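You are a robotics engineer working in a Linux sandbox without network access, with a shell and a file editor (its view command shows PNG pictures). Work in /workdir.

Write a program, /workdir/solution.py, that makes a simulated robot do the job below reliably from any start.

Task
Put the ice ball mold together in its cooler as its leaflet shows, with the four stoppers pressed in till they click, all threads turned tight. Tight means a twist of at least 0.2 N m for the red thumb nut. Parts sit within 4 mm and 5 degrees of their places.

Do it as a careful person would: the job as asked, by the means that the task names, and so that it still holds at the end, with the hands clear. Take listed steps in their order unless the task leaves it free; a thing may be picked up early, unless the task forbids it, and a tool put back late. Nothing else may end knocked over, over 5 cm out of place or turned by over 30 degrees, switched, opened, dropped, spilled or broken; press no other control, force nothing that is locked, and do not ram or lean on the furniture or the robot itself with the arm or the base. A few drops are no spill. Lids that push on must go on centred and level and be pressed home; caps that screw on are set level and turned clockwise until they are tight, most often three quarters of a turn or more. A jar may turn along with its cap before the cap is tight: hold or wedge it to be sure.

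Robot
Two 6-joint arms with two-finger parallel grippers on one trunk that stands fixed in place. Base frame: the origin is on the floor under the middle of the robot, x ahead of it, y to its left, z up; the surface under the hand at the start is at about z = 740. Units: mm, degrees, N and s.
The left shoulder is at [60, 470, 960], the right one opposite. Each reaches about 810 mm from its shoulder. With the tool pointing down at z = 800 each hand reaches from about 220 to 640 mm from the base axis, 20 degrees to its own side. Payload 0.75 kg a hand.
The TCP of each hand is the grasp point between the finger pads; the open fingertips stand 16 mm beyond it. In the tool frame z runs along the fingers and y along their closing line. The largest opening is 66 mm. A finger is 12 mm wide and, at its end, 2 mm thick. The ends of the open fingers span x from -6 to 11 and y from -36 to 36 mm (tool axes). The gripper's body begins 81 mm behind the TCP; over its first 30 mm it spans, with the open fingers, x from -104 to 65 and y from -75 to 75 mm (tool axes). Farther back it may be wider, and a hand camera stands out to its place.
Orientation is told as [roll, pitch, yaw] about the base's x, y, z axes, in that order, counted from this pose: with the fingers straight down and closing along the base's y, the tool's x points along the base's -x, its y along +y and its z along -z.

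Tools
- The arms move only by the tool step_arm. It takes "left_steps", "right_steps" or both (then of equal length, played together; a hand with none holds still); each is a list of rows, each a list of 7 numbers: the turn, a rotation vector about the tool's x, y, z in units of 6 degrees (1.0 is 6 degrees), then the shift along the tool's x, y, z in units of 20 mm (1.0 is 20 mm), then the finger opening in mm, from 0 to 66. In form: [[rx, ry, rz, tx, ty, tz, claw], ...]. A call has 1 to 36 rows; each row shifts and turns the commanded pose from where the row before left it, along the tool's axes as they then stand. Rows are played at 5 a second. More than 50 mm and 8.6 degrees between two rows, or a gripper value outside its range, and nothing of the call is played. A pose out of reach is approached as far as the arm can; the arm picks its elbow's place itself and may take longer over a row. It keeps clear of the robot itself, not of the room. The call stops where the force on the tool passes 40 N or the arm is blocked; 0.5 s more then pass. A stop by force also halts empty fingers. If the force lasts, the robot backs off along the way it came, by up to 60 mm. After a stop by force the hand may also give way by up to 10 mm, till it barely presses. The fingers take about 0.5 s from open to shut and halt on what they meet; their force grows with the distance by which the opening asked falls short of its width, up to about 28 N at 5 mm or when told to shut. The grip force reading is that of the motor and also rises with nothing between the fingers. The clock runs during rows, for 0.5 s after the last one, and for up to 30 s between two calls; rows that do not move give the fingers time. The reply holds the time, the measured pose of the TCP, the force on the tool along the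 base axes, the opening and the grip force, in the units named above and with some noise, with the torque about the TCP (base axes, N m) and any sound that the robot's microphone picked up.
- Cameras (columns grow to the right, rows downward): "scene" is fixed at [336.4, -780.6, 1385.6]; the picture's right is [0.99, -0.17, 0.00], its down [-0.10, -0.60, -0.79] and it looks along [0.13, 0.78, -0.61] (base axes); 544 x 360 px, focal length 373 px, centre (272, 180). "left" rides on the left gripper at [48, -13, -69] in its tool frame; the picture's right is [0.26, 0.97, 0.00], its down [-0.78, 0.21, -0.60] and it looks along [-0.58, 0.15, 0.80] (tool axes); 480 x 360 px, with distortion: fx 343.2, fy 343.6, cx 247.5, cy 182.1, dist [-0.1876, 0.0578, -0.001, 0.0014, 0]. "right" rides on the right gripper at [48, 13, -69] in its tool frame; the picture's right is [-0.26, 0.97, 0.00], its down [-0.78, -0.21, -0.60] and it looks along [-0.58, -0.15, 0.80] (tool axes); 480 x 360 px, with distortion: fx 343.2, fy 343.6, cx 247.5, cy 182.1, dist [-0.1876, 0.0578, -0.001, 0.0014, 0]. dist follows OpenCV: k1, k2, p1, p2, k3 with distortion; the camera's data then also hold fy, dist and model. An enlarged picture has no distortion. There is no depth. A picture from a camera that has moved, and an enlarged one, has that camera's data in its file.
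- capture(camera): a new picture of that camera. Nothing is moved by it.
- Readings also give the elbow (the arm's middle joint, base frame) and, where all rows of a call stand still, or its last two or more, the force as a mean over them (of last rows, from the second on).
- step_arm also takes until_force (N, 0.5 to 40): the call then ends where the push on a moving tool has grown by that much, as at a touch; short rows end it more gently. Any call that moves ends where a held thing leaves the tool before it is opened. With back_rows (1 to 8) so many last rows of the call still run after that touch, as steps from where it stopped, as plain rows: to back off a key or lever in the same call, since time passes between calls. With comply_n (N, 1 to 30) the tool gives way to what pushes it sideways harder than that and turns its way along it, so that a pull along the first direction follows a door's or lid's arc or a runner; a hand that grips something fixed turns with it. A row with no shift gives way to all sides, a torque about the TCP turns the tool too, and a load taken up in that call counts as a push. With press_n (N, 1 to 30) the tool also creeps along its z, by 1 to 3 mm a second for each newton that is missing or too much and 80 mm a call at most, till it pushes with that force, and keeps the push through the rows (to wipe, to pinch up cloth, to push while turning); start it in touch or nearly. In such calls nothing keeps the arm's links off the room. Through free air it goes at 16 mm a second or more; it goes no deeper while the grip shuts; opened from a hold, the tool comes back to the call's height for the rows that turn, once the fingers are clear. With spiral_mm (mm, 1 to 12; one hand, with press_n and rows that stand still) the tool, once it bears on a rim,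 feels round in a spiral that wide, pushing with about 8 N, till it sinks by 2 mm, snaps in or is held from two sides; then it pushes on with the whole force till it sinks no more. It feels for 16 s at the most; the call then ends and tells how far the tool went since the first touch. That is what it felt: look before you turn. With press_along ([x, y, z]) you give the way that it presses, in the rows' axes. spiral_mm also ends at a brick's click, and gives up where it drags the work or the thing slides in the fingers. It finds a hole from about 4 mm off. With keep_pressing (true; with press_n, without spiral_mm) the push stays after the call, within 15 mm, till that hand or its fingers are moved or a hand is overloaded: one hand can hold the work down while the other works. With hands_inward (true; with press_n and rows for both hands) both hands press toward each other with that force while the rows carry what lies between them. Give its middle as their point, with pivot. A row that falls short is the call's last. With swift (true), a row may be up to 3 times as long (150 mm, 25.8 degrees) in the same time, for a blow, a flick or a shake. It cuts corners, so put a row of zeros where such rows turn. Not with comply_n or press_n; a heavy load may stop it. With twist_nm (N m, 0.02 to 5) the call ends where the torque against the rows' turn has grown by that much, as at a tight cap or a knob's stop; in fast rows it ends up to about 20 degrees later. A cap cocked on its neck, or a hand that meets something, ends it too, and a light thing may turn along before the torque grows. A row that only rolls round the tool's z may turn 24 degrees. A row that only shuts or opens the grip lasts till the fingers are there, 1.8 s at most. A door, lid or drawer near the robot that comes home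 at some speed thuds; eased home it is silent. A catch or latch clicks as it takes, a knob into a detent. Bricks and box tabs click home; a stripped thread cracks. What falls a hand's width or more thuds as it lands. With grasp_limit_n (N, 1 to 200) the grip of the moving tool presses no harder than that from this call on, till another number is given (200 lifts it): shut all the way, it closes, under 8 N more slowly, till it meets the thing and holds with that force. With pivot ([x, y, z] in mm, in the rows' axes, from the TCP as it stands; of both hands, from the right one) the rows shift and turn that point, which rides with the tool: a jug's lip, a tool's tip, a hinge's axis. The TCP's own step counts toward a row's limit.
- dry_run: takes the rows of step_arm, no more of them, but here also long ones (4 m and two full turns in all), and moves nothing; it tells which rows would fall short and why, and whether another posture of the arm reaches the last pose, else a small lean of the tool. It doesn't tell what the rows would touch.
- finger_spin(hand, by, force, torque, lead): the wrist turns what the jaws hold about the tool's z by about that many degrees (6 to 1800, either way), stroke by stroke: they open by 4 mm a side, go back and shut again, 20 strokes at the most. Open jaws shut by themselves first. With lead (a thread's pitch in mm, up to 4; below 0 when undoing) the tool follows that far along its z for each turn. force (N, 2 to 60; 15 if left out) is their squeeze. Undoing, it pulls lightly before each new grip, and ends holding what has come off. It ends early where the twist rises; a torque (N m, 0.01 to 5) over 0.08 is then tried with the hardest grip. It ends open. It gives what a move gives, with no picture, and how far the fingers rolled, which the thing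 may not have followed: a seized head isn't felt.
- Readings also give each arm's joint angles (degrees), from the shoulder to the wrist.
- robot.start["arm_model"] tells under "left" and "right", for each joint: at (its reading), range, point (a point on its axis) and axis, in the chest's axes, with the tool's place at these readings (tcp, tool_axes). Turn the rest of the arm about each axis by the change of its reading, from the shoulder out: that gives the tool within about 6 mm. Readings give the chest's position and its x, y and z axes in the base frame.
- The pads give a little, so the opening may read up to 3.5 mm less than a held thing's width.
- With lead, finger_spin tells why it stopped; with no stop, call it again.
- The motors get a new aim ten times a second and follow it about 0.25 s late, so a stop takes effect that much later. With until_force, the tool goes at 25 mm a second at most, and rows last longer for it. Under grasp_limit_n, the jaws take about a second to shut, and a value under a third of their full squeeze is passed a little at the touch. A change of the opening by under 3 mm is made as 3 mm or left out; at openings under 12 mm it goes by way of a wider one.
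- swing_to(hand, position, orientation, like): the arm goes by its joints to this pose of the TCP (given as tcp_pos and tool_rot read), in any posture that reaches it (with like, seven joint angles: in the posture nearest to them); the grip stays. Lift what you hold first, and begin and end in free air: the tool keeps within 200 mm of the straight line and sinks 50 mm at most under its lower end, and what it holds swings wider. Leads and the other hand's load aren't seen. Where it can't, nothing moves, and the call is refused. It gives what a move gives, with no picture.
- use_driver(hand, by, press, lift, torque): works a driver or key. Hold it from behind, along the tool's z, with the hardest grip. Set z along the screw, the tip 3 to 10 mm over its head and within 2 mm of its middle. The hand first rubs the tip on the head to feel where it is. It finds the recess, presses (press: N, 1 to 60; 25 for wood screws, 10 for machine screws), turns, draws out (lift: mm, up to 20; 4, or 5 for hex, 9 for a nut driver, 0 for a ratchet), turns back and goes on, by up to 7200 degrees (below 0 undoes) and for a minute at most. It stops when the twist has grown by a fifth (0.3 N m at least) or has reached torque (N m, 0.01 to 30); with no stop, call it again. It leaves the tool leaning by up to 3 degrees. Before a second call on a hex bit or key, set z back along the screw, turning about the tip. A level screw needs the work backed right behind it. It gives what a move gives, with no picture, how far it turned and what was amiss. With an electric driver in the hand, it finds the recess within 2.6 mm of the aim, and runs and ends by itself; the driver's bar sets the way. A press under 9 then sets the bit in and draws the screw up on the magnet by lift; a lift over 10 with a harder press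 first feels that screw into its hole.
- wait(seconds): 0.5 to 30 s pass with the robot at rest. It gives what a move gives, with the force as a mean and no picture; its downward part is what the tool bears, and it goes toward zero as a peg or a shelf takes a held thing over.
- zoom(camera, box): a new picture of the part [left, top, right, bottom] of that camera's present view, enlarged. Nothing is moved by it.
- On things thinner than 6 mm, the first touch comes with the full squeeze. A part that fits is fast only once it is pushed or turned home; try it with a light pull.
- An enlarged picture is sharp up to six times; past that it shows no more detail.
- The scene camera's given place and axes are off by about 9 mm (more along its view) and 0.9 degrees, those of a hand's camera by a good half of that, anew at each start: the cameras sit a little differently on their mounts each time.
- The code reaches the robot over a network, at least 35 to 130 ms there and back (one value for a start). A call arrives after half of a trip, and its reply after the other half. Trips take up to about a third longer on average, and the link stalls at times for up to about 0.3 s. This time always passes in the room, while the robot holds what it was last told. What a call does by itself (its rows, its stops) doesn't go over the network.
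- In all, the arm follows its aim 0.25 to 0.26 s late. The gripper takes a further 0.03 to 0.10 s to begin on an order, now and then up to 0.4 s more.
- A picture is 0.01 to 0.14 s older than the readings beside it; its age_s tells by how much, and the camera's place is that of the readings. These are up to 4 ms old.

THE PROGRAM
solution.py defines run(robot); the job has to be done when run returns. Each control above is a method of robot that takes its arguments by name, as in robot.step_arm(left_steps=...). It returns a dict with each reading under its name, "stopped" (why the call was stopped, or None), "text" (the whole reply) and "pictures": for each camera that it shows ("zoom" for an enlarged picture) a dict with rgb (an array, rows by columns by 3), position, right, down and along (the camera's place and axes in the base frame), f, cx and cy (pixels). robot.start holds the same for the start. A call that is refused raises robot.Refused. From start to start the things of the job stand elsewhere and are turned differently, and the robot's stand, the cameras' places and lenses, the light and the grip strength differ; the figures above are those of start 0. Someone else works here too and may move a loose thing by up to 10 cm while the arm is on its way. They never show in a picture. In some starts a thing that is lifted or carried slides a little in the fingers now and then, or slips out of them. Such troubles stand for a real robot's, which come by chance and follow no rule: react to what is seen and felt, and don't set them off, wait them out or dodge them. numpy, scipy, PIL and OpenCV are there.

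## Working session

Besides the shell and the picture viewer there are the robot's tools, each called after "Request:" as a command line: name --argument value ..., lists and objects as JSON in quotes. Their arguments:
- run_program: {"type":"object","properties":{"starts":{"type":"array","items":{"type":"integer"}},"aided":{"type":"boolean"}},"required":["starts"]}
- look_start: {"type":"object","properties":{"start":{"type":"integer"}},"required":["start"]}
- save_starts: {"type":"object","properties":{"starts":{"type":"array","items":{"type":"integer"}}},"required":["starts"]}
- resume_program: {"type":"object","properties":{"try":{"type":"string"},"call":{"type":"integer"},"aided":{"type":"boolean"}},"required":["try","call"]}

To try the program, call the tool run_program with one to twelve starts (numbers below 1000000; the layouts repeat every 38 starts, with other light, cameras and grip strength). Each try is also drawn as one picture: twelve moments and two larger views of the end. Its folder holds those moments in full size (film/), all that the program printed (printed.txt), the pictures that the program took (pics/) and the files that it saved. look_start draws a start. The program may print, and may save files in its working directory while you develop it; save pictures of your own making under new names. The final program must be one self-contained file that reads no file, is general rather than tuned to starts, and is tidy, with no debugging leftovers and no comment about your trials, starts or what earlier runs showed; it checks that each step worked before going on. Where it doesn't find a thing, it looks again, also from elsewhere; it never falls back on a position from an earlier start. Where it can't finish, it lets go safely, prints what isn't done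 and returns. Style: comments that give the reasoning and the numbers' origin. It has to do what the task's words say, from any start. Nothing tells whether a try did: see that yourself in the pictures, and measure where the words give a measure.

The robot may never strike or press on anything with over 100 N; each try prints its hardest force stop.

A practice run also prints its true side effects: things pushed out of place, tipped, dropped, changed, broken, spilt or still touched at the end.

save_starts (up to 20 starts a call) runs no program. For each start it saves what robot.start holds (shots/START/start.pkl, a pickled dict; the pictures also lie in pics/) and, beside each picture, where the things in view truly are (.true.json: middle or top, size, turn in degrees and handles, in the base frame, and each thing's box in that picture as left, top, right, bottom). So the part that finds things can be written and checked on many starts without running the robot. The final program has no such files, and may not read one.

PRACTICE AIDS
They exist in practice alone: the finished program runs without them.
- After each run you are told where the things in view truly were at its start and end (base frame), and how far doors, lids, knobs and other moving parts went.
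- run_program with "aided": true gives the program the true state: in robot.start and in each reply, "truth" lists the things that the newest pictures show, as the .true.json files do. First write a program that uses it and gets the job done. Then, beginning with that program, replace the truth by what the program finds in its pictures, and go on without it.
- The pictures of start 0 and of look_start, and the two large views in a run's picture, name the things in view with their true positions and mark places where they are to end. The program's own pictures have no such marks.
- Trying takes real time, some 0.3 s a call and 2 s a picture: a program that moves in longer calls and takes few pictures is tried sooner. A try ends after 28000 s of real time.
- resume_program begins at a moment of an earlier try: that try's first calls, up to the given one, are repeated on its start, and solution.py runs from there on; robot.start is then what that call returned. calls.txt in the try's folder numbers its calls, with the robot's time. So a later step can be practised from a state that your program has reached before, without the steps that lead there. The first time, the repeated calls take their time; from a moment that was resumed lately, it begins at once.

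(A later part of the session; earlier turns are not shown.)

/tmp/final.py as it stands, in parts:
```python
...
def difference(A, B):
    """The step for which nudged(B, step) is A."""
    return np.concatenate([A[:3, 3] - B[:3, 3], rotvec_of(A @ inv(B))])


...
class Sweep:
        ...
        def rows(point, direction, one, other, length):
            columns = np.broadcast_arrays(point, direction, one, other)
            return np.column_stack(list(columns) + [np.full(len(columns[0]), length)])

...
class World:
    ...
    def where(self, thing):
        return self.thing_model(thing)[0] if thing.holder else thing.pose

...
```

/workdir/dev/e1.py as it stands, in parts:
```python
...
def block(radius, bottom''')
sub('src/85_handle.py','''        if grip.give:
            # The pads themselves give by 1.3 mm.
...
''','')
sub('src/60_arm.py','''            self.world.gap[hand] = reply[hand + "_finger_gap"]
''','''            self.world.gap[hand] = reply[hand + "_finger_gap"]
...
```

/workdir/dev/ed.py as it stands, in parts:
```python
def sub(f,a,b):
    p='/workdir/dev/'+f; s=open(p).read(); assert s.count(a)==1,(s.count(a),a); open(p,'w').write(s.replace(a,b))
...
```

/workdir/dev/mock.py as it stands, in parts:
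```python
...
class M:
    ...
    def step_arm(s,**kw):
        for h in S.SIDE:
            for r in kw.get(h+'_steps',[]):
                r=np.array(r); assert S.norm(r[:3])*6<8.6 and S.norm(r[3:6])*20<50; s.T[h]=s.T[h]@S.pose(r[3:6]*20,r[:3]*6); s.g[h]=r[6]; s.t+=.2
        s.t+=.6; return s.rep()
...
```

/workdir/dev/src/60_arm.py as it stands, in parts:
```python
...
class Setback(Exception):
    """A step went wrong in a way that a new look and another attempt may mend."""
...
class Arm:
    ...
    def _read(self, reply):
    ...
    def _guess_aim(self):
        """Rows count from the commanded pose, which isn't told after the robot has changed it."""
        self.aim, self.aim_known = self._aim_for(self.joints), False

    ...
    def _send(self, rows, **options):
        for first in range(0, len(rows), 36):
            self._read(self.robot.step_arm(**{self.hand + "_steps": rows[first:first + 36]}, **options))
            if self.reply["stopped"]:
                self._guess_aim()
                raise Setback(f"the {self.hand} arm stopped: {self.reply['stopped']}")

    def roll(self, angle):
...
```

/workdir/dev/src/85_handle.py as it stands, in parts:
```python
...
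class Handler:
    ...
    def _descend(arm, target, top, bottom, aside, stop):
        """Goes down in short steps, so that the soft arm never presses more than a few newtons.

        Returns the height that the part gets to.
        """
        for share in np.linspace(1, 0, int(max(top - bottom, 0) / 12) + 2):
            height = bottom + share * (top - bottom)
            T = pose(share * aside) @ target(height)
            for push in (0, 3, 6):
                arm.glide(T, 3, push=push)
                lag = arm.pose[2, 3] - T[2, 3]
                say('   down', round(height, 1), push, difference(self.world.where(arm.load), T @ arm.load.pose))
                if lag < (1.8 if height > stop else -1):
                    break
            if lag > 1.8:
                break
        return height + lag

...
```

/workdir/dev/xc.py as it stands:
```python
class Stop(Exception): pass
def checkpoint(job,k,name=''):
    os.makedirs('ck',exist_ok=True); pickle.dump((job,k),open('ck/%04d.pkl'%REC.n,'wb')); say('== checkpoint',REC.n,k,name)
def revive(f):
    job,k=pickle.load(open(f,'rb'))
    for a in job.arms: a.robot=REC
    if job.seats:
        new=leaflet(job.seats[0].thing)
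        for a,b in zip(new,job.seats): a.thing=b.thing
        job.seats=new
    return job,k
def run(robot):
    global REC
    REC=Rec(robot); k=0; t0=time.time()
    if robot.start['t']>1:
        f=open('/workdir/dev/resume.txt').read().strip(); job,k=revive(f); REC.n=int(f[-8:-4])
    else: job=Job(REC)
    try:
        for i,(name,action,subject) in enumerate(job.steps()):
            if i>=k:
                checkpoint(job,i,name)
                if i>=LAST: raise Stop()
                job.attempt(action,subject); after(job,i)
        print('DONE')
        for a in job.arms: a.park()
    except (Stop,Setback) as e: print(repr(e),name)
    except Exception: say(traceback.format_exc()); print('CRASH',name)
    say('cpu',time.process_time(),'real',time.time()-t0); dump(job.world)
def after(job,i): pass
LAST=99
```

```bash
cd /workdir/dev && cat src/30_shape.py src/40_view.py
```

```text
# ----------------------------------------------------------------------------
# Solid models. Every part is a few profiles swept round a circle or a
# rectangle, and is the same when mirrored in x or in y.
# ----------------------------------------------------------------------------


class Sweep:
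    """A profile of (radius, height) corners, given anticlockwise round the material.

    With `longer` it is swept round a rectangle whose half sides are radius + longer and
    radius. The profile's two ends make no edges. A bore takes material away instead.
    """

    CELL, MARGIN = 0.25, 20.0

    def __init__(self, profile, longer=None, at=(0, 0), bore=False):
        self.profile = np.array(profile, float)
        self.longer, self.at, self.bore = longer, np.array(at, float), bore
        size = ((self.profile.max(0) + 2 * self.MARGIN) / self.CELL).astype(int)
        corners = np.round((self.profile + self.MARGIN) / self.CELL).astype(np.int32)
        corners[self.profile[:, 0] == 0, 0] = 0
        inside = cv2.fillPoly(np.zeros(size[::-1], np.uint8), [corners], 1)
        self.field = self.CELL * (cv2.distanceTransform(1 - inside, cv2.DIST_L2, 5)
                                  - cv2.distanceTransform(inside, cv2.DIST_L2, 5))

    def radius_of(self, points):
        x, y = np.abs(points[..., 0]) - self.at[0], np.abs(points[..., 1]) - self.at[1]
        return np.sqrt(x * x + y * y) if self.longer is None else np.maximum(x - self.longer, y)

    def distance(self, points):
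        r = self.radius_of(points)
        if self.bore:
            return self.profile[1, 0] - r
        rows, cols = self.field.shape
        col = np.clip((r + self.MARGIN) / self.CELL + 0.5, 0, cols - 1)
        row = np.clip((points[..., 2] + self.MARGIN) / self.CELL + 0.5, 0, rows - 1)
        return self.field[row.astype(int), col.astype(int)]

    def outline(self, radius):
        """Points round the sweep at one radius, their outward directions and their spacing."""
        if self.longer is None:
            angle = np.arange(72) * 5 * RAD
            out = np.column_stack([np.cos(angle), np.sin(angle), 0 * angle])
            return radius * out, out, radius * 5 * RAD
        half = np.array([radius + self.longer, radius, 0])
        points, outs = [], []
        for out in np.array([(1, 0, 0), (0, 1, 0), (-1, 0, 0), (0, -1, 0)], float):
            along = np.cross(UP, out)
            n = int(max(abs(along @ half) - 2.5, 0) / 1.5)
            points += [out * half + along * 1.5 * k for k in range(-n, n + 1)]
            outs += [out] * (2 * n + 1)
        return np.array(points), np.array(outs), 1.5

    def edges(self):
        """Rows of point, direction, the normals of the two faces that meet there, and length."""
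        def rows(point, direction, one, other, length):
            columns = np.broadcast_arrays(point, direction, one, other)
            return np.column_stack(list(columns) + [np.full(len(columns[0]), length)])

        found = []
        slope = unit(np.diff(self.profile, axis=0))
        for k, (radius, height) in enumerate(self.profile[1:-1]):
            points, out, spacing = self.outline(radius)
            one, other = (out * dz - UP * dr for dr, dz in slope[k:k + 2])
            found.append(rows(points + UP * height, np.cross(UP, out), one, other, spacing))
        sides = 72 if self.longer is None else 4
        angle = np.arange(sides) * 2 * np.pi / sides
        out = np.column_stack([np.cos(angle), np.sin(angle), 0 * angle])
        nxt = np.roll(out, -1, axis=0)
        corner = unit(out + nxt) if self.longer is None else out + nxt
        for a, b, (dr, dz) in zip(self.profile, self.profile[1:], slope):
            n = int(norm(b - a) / 1.5) if abs(dz) > 0.2 else 0
            for k in range(n):
                radius, height = a + (b - a) * (k + 0.5) / n
                points = corner * (radius + np.array([self.longer or 0, 0, 0])) + UP * height
                found.append(rows(points, unit(corner * dr + UP * dz), out * dz - UP * dr,
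                                  nxt * dz - UP * dr, norm(b - a) / n))
        found = np.vstack(found)
        places = sorted({(sx * self.at[0], sy * self.at[1]) for sx in (1, -1) for sy in (1, -1)})
        return np.vstack([found + np.r_[place, np.zeros(11)] for place in places])


class Shape:
    """A part's solid: its distance field, and its edges as a camera sees them.

    A soft part in a grip is narrower along its y, by the factor `squash`.
    """

    def __init__(self, *sweeps, squash=1.0):
        self.sweeps, self.scale = sweeps, np.array([1, squash, 1])
        edges = np.vstack([sweep.edges() for sweep in sweeps])
        point, direction, one, other = np.split(edges[:, :12], 4, axis=1)
        self.point, self.direction = point * self.scale, unit(direction * self.scale)
        self.one, self.other = unit(one / self.scale), unit(other / self.scale)
        self.length = edges[:, 12]
        self.outward = unit(self.one + self.other)
        self.sharp = np.sum(self.one * self.other, axis=1) < 0.8
        self.height = self.point[:, 2].max()
        self.bounds = np.array([self.point.min(axis=0) - 1, self.point.max(axis=0) + 1])
        self.middle = UP * self.height / 2
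        self.reach = norm(self.point - self.middle, axis=1).max()

    def distance(self, points):
        """Signed distance of points from the solid, true up to about 20 mm."""
        d, points = np.full(points.shape[:-1], np.inf), points / self.scale
        for sweep in self.sweeps:
            d = (np.maximum if sweep.bore else np.minimum)(d, sweep.distance(points))
        return d

    def hides(self, points, eye, margin=0.0):
        """Which points have this solid between them and the eye, by marching along the rays."""
        ray = unit(eye - points) + 1e-9
        walls = (self.bounds[:, None] - points) / ray
        begin = np.maximum(walls.min(axis=0).max(axis=1), 0)
        end = walls.max(axis=0).min(axis=1)
        near = np.flatnonzero(end > begin)
        hidden = np.zeros(len(points), bool)
        if len(near):
            counts = ((end - begin)[near] / 1.2).astype(int) + 1
            which = np.repeat(near, counts)
            steps = 1.2 * (np.arange(len(which)) - np.repeat(np.cumsum(counts) - counts, counts))
            marched = points[which] + ray[which] * (begin[which] + steps)[:, None]
            hidden[which[self.distance(marched) < margin]] = True
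        return hidden

    def facing(self, eye):
        """Edges that show from the eye unless something hides them, and which are outlines."""
        one = np.sum((eye - self.point) * self.one, axis=1) > 0
        other = np.sum((eye - self.point) * self.other, axis=1) > 0
        index = np.flatnonzero((one != other) | (one & other & self.sharp))
        return index, (one != other)[index]


# ----------------------------------------------------------------------------
# Pictures. Colour tells roughly where a thing is; its edges tell exactly.
# ----------------------------------------------------------------------------


def ramp(value, none, full):
    return np.clip((value - none) / (full - none), 0, 1)


class View:
    """One picture without distortion. Points are given in the camera's axes."""

    def __init__(self, picture):
        self.f = picture["f"]
        self.centre = np.array([picture["cx"], picture["cy"]]) - 0.5
        self.image = cv2.GaussianBlur(np.asarray(picture["rgb"], np.float32), (0, 0), 0.7)
        self.size = np.array(self.image.shape[1::-1])
        self.clear = np.zeros(self.image.shape[:2], np.uint8)
        self.clear[4:-4, 4:-4] = 1
        self.clear[max(int(self.centre[1] + 0.44 * self.f), 0):] = 0   # the camera's own housing

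    def project(self, points):
        return self.f * points[..., :2] / np.maximum(points[..., 2:], 1.0) + self.centre

    def blank(self, layer, points, margin):
        """Clears what a convex body hides in a layer, and `margin` pixels round it."""
        points = points[points[:, 2] > 5]
        if len(points) > 2:
            hull = cv2.convexHull(np.clip(self.project(points), -2e4, 2e4).astype(np.int32))
            cv2.fillConvexPoly(layer, hull, 0)
            cv2.polylines(layer, [hull], True, 0, 2 * int(margin) + 1)

    @staticmethod
    def sample(layer, pixels, how=cv2.INTER_LINEAR):
        grid = np.clip(pixels, -2e4, 2e4).astype(np.float32)
        if grid.ndim == 3:
            return cv2.remap(layer, grid, None, how, borderMode=cv2.BORDER_REPLICATE)
        return View.sample(layer, grid[None], how)[0] if len(grid) else layer[0, :0]

    @cached_property
    def colours(self):
        """For each colour, how much each pixel looks like it (0 to 1).

        The limits are log ratios to green, which shade and exposure leave alone. They lie
        midway between the kit's colours and the wood's, which is at about 0.27 and -0.32.
        """
        log = np.log(cv2.GaussianBlur(self.image, (0, 0), 0.7) + 8)
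        light, red, blue = log[..., 1], log[..., 0] - log[..., 1], log[..., 2] - log[..., 1]
        warm = red - blue
        wood = (abs(red - 0.27) < 0.2) & (abs(blue + 0.34) < 0.2) & (warm > 0.3) & (light > 4.3)
        enough = wood.mean() > 0.05
        bright = light - (np.median(light[wood]) if enough else 5.0)
        wood_warm = np.clip(np.median(warm[wood]), 0.48, 0.75) if enough else 0.7
        neutral = ramp(warm - wood_warm, -0.22, -0.34) * ramp(red, -0.2, -0.1)
        teal = ramp(red, -0.04, -0.14) * ramp(blue, -0.2, -0.1) * ramp(blue, 0.26, 0.18)
        return {"teal": teal,
                "blue": ramp(red, -0.1, -0.2) * ramp(blue, 0.14, 0.24),
                "red": ramp(red, 0.38, 0.52) * ramp(red + blue, 0.15, 0.35),
                "orange": (ramp(warm + 0.3 * ramp(self.image[..., 0], 235, 252), 0.85, 1.1)
                           * ramp(red + blue, 0.3, 0.1) * ramp(bright + red, -0.9, -0.5)),
                "white": neutral * ramp(bright, -0.3, 0.05),
                "grey": neutral * ramp(bright, -0.7, -0.4) * ramp(bright, 0.55, 0.25),
                "black": ramp(warm, 0.6, 0.4) * ramp(red, -0.2, -0.1) * ramp(bright, -0.05, -0.35),
                "wood": np.float32((abs(red - 0.22) < 0.24) & (abs(blue + 0.34) < 0.26) & (warm > 0.2))}

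    @cached_property
    def grain(self):
        """Edge directions as doubled angles, so that light-to-dark and dark-to-light agree."""
        dx, dy = (cv2.Sobel(self.image, -1, *order) / 8 for order in ((1, 0), (0, 1)))
        xx, yy, xy = (np.einsum("ijk,ijk->ij", a, b) for a, b in ((dx, dx), (dy, dy), (dx, dy)))
        weight = self.clear / (xx + yy + 100)
        return cv2.GaussianBlur(np.dstack([(xx - yy) * weight, 2 * xy * weight]), (0, 0), 2)

    def best_shift(self, pixels, normals, colour, reach):
        """The shift within reach that lays an outline on edges with the colour just inside."""
        keep = np.linspace(0, len(pixels) - 1, min(len(pixels), 80)).astype(int)
        pixels, normals = pixels[keep], normals[keep]
        steps = np.linspace(-reach, reach, 2 * min(int(reach / 2) + 1, 20) + 1)
        shifts = np.dstack(np.meshgrid(steps, steps)).reshape(-1, 2)
        moved = pixels + shifts[:, None]
        nx, ny = normals.T
        score = np.einsum("ijk,kj->i", self.sample(self.grain, moved), [nx * nx - ny * ny, 2 * nx * ny])
        inside, outside = (self.sample(self.colours[colour], moved + d * normals) for d in (-3, 3))
        score += 0.1 * ((inside - outside) * self.sample(self.clear, moved)).sum(axis=1)
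        return shifts[np.argmax(score / len(pixels) - 0.02 * (norm(shifts, axis=1) / reach) ** 2)]

    def edges_across(self, pixels, normals, reach):
        """The four strongest edges within reach along each normal: offsets and weights."""
        steps = np.arange(-reach - 1, reach + 1.01, 0.5)
        lines = pixels[:, None] + steps[:, None] * normals[:, None]
        along = normals[:, None, ::-1] * (1, -1)
        profile = sum(self.sample(self.image, lines + a * along, cv2.INTER_CUBIC)
                      for a in (-1.5, 0, 1.5)) / 3
        slope = norm(profile[:, 2:] - profile[:, :-2], axis=2)
        before, here, after = slope[:, :-2], slope[:, 1:-1], slope[:, 2:]
        peak = (here > before) & (here >= after)
        offset = steps[2:-2] + peak * (before - after) / np.minimum(before - 2 * here + after, -1e-6) / 4
        # A slope of 5 grey levels a pixel is about twice the cameras' grain.
        weight = peak * here ** 2 / (here ** 2 + 25) * here / (slope.max(1, keepdims=True) + 1e-6)
        best = np.argsort(-weight, axis=1)[:, :4]
        return np.take_along_axis(offset, best, 1), np.take_along_axis(weight, best, 1)


# The part of the table that the hands can get at, as spans of x and y.
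WORKSPACE = ((230, 800), (-650, 650))


def likely_places(glance, kind, ground):
    """Poses, best first, where a picture shows a kind's colour in the shape of its footprint.

    The colour is laid onto the levels of the body's bottom and top: only the footprint has it
    on both.
    """
    view, cell = glance.view, 4.0
    xs, ys = (np.arange(low, high, cell) for low, high in WORKSPACE)
    layer = view.clear * (view.colours[kind.colour] - 0.5)
    carved = np.min([view.sample(layer, glance.grid(xs, ys, ground + z)) for z in kind.levels], axis=0)
    yaws = np.arange(0, 180 if kind.body.longer else 90, 6) if kind.period else [0]
    scores = np.array([cv2.filter2D(carved, -1, footprint(kind, yaw, cell),
                                    borderType=cv2.BORDER_CONSTANT) for yaw in yaws])
    best, places = scores.max(axis=0), []
    while best.max() > 0.3 and len(places) < 2 * KIT[kind] + 1:
        i, j = np.unravel_index(best.argmax(), best.shape)
        places.append(pose((xs[i], ys[j], ground), UP * yaws[scores[:, i, j].argmax()]))
        cv2.circle(best, (int(j), int(i)), int(1.6 * kind.radius / cell), 0, -1)
    return places


def likely_board(glances, kind, near, front):
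    """A board's pose within 60 mm of a point, roughly square to the table.

    It is only a little lighter than the table, so its rim is summed over all pictures. The
    table's own front edge, which would outshine that rim, is left out.
    """
    cell, half = 2.0, int(kind.shape.reach / 2)
    xs, ys = (centre + cell * np.arange(-half - 30, half + 31) for centre in near[:2])
    total = count = 0.0
    for glance in glances:
        view, pixels = glance.view, glance.grid(xs, ys, TABLE + BOARD)
        bare = cv2.erode(view.sample(view.clear * view.colours["wood"], pixels), np.ones((5, 5)))
        light = np.log(view.sample(view.image, pixels)[..., 1] + 8)
        total, count = total + bare * np.tanh(np.array(np.gradient(light)) / 0.06), count + bare
    total[:, xs < front + 15] = 0
    slopes, yaws, scores = np.float32(total / (count + 1)), np.arange(80, 100.1, 0.5), []
    x, y = np.mgrid[-half:half + 1, -half:half + 1] * cell
    for yaw in yaws:
        beyond = kind.body.radius_of(apply(rot_z(-yaw), np.dstack([x, y, 0 * x]))) - kind.radius
        rim = np.float32(np.gradient(ramp(beyond, 1, -1)))
        scores.append(sum(cv2.matchTemplate(a, b, cv2.TM_CCORR) for a, b in zip(slopes, rim)))
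    k, i, j = np.unravel_index(np.argmax(scores), np.shape(scores))
    return pose((xs[i + half], ys[j + half], TABLE), UP * yaws[k])


def likely_front(glances, behind):
    """The x of the table's front edge: the strongest step of colour on which all pictures agree."""
    xs, ys = np.arange(TRUNK_FRONT + 50, behind, 1.5), np.arange(-400, 400, 4.0)
    total = count = 0.0
    for glance in glances:
        view, pixels = glance.view, glance.grid(xs, ys, TABLE)
        shown = cv2.erode(view.sample(view.clear, pixels), np.ones((5, 3)))[..., None]
        light = np.log(view.sample(view.image, pixels) + 8)
        total, count = total + shown * np.tanh(np.gradient(light, axis=0) / 0.06), count + shown
    return xs[norm(np.mean(total / (count + 1), axis=1), axis=1).argmax()]


@lru_cache(maxsize=None)
def footprint(kind, yaw, cell):
    """A filter that gives the mean over a footprint less the mean over a band round it."""
    n = int((kind.shape.reach + 16) / cell) if kind.period else int(kind.radius / cell) + 3
    x, y = np.mgrid[-n:n + 1, -n:n + 1] * cell
    points = apply(rot_z(-yaw), np.dstack([x, y, 0 * x]))
    beyond = kind.body.radius_of(points) - kind.radius
    inside, band = beyond <= 0, beyond <= 3 * cell
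    for sweep in kind.shape.sweeps:
        if sweep.bore:
            inside &= sweep.distance(points) < 0
    band &= ~inside
    inside &= beyond > -40
    return (inside / inside.sum() - band / band.sum()).astype(np.float32)


class Sighting:
    """A solid's pose before the camera, found by laying its edges on those of the picture.

    `spread` is the covariance of the guess, and `others` are the solids that may hide this
    one. Afterwards `share` is how much of the outline is in view and `extent` the same in
    pixels, `support` how much of that lies on edges, `fill` how much of it has the colour
    inside, and `information` the inverse covariance that the picture alone gives to `step`,
    the way from the guess to `pose`.
    """

    def __init__(self, view, shape, colour, guess, spread, others=(), within=np.inf,
                 first_reach=12):
        self.view, self.shape, self.colour, self.others = view, shape, colour, others
        self.pose, self.step, self.information = guess, np.zeros(6), np.zeros((6, 6))
        self.extent = self.share = self.support = self.fill = self.surprise = 0.0
        self.searched = False
        if not self._choose_edges():
            return
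        pixels, normals, J = self._lay_out()
        reach = 3 * np.sqrt(np.mean(np.sum(J @ spread * J, axis=1)))
        scale = view.f / norm(apply(guess, shape.middle))
        if reach > max(6, 3 * scale):
            self.searched = True
            middle = np.repeat([apply(guess, shape.point[self.index].mean(axis=0))], 2, axis=0)
            M = self._jacobian(middle, np.eye(2))
            gain = spread @ M.T @ np.linalg.inv(M @ spread @ M.T + np.eye(2))
            self.step = gain @ view.best_shift(pixels[self.outline], normals[self.outline],
                                               colour, min(reach, 90, within * scale))
            reach = 2 * np.sqrt(np.mean(np.sum(J @ (spread - gain @ M @ spread) * J, axis=1)))
        # The models are true to about 0.25 mm, and an edge is found to about 0.6 pixels.
        self.blur = max(0.6, 0.25 * scale)
        stiffness = np.linalg.inv(spread)
        reach = np.clip(reach, 5 * self.blur, max(first_reach, 15 * self.blur))
        for reach in np.geomspace(reach, 3 * self.blur, 2 + int(reach / self.blur / 7)):
            self.pose = nudged(guess, self.step)
            if norm(difference(self.pose, self.chosen_at)) > 3 and not self._choose_edges():
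                return
            self._improve(stiffness, reach)
        self.pose = nudged(guess, self.step)
        self.surprise = self.step @ stiffness @ self.step
        self._judge()

    def _choose_edges(self):
        """Spreads points over the edges that are in view; tells whether there are enough."""
        view, shape, T = self.view, self.shape, self.pose
        eye = inv(T)[:3, 3]
        index, outline = shape.facing(eye)
        points = apply(T, shape.point[index])
        sideways = norm(np.cross(shape.direction[index], unit(shape.point[index] - eye)), axis=1)
        run = np.cumsum(shape.length[index] * sideways * view.f / norm(points, axis=1))
        shown = view.sample(view.clear, view.project(points)) * (points[:, 2] > 20) > 0
        spacing = max(2.5, np.diff(run, prepend=0)[shown].sum() / 250, run[-1] / 800)
        keep = np.flatnonzero(np.diff(run // spacing, prepend=0))
        keep = keep[~shape.hides(shape.point[index[keep]] + 0.5 * shape.outward[index[keep]], eye)]
        whole = outline[keep].sum()
        keep = keep[shown[keep]]
        for other, back in self.others:
            if len(keep):
                keep = keep[~other.hides(apply(back, points[keep] - 2 * unit(points[keep])), back[:3, 3])]
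        self.index, self.outline, self.spacing, self.chosen_at = index[keep], outline[keep], spacing, T
        self.share = self.outline.sum() / whole if self.outline.sum() >= 10 else 0.0
        self.extent = self.share * whole * spacing
        return self.share > 0

    def _jacobian(self, points, normals):
        """How far each point's picture moves along its normal for a step of the pose."""
        slant = -np.sum(normals * points[:, :2], axis=1) / points[:, 2]
        shift = self.view.f / points[:, 2:] * np.column_stack([normals, slant])
        return np.hstack([shift, np.cross(points - self.pose[:3, 3], shift) * RAD])

    def _lay_out(self):
        points = apply(self.pose, self.shape.point[self.index])
        pixels = self.view.project(points)
        along, out = (self.view.project(points + 0.1 * way[self.index] @ self.pose[:3, :3].T) - pixels
                      for way in (self.shape.direction, self.shape.outward))
        normals = unit(along)[:, ::-1] * (1, -1)
        normals[np.sum(normals * out, axis=1) < 0] *= -1
        return pixels, normals, self._jacobian(points, normals)

    def _improve(self, stiffness, reach):
        """Least squares in which each point's pull is shared out among the edges near it."""
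        pixels, normals, J = self._lay_out()
        offsets, weights = self.view.edges_across(pixels, normals, reach)
        if reach > 4 * self.blur:
            inside = pixels[:, None] + (offsets[..., None] - 2.5) * normals[:, None]
            coloured = self.view.sample(self.view.colours[self.colour], inside)
            weights *= np.where(self.outline[:, None], 0.3 + 0.7 * coloured, 0.4)
        else:
            # Where the model's edges run close together, a picture's edge is the nearer one's.
            apart = pixels - pixels[:, None]
            across = np.einsum("ijk,ik->ij", apart, normals)
            beside = ((np.square(apart).sum(axis=2) - across ** 2 < (0.7 * self.spacing) ** 2)
                      & (abs(normals @ normals.T) > 0.9))
            for side in (1, -1):
                nearest = np.where(beside & (side * across > 0.8), side * across, 99).min(axis=1)
                weights *= ramp(nearest[:, None] / 2 - side * offsets, -0.3, 0.3)
        offsets += (J @ self.step)[:, None]
        for width in np.geomspace(reach / 2, max(reach / 5, self.blur), 6):
            miss = offsets - (J @ self.step)[:, None]
            pull = weights * np.exp(-0.5 * (miss / width) ** 2)
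            # Neighbouring points err together, so about four of them count as one.
            pull /= (pull.sum(axis=1, keepdims=True) + 0.1) * 4 * width * self.blur
            self.information = J.T @ (J * pull.sum(axis=1, keepdims=True))
            self.step = self.step + np.linalg.solve(
                self.information + stiffness, J.T @ (pull * miss).sum(axis=1) - stiffness @ self.step)

    def _judge(self):
        view = self.view
        pixels, normals, _ = self._lay_out()
        offsets, weights = view.edges_across(pixels, normals, 3 * self.blur)
        self.match = (weights * np.exp(-0.5 * (offsets / (1.5 * self.blur)) ** 2)).max(axis=1)
        # An outline that has the thing itself behind it may not show at all.
        eye = inv(self.pose)[:3, 3]
        beside = (self.shape.point + self.shape.outward)[self.index]
        backed = self.shape.hides(beside + 200 * unit(beside - eye), eye)
        counts = self.outline * np.where(backed, 0.1, 1)
        self.support = np.average(self.match, weights=counts)
        inside = pixels - (2 + self.blur) * normals
        self.fill = np.average(view.sample(view.colours[self.colour], inside), weights=counts)

    @property
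    def ample(self):
        return self.share > 0.35 or self.extent > 500

    @property
    def credible(self):
        """Good enough for a thing that is known to be about there."""
        if self.searched:
            return self.ample and self.support > 0.6 and self.fill > 0.3 and self.surprise < 25
        return ((self.share > 0.08 or self.extent > 120) and self.surprise < 25
                and self.support > (0.5 if self.fill > 0.3 else 0.6))

    @property
    def convincing(self):
        """Good enough for a thing that may as well be elsewhere."""
        return self.support + self.fill / 2 > 1.05 and self.fill > 0.35 and self.surprise < 25

    def merit(self):
        """How much edge and colour this pose explains, to compare it with others of the same solid."""
        if not self.share:
            return -np.inf
        view = self.view
        corners = view.project(apply(self.pose, self.shape.point[::7]))
        low, high = corners.min(axis=0), corners.max(axis=0)
        pixels = low + (high - low) * (np.mgrid[:24, :24].reshape(2, -1).T + 0.5) / 24
        far = 2000 * np.column_stack([(pixels - view.centre) / view.f, np.ones(len(pixels))])
        back = inv(self.pose)
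        pixels = pixels[self.shape.hides(apply(back, far), back[:3, 3])]
        area = np.sum((2 * view.sample(view.colours[self.colour], pixels) - 1)
                      * view.sample(view.clear, pixels)) * np.prod(high - low) / 24 ** 2
        return np.sum(self.match - 0.4) * self.spacing + 8 * np.sqrt(max(area, 0))
```

```bash
cd /workdir/dev && export OMP_NUM_THREADS=1 OPENBLAS_NUM_THREADS=1; python3 - <<'E'
from ed import *
sub('src/85_handle.py','''push, difference(self.world.where(arm.load), T''','''push, difference(arm.world.where(arm.load), T''')
sub('src/60_arm.py','''            self._read(self.robot.step_arm(**{self.hand + "_steps": rows[first:first + 36]}, **options))
            if self.reply["stopped"]:
                self._guess_aim()
                raise Setback(f"the {self.hand} arm stopped: {self.reply['stopped']}")
''','''            options[self.hand + "_steps"] = rows[first:first + 36]
            try:
                self._read(self.robot.step_arm(**options))
                trouble = self.reply["stopped"]
            except self.robot.Refused as refusal:
                trouble = refusal
            if trouble:
                self._guess_aim()
                raise Setback(f"the {self.hand} arm stopped: {trouble}")
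''')
E
sh build.sh xc.py; python3 dry.py 0 2 7 18 30 37 2>&1 | tail; python3 final.py /workdir/solution.py; cp -r src src_041; cp /workdir/solution.py final_041.py
```

```text
0 coo^0 @343,21(+15) sto^9 sto7 sto^13 sto6 |  | 5 26s
2 coo^0 @434,8(+6) pla3 sto3 sto8 sto^8 sto7 sto^8 sto7 |  | 4 26s
7 coo^0 @345,9(+17) sto^7 sto7 sto^12 sto6 |  | 4 23s
18 coo^0 @337,109(+9) car4 pla3 sto^7 sto5 |  | 3 21s
30 coo^0 @383,71(+5) pla3 sto^8 sto7 sto^9 sto6 |  | 4 25s
37 coo^0R @390,7(+12) sto3 sto11 sto^8 sto7 sto^10 sto7 |  | 4 23s
unused local eye in facing
unused local self in hides
unused local eye in hides
2632 lines; over 110: 0 over 100: 75 longest 108 False
```

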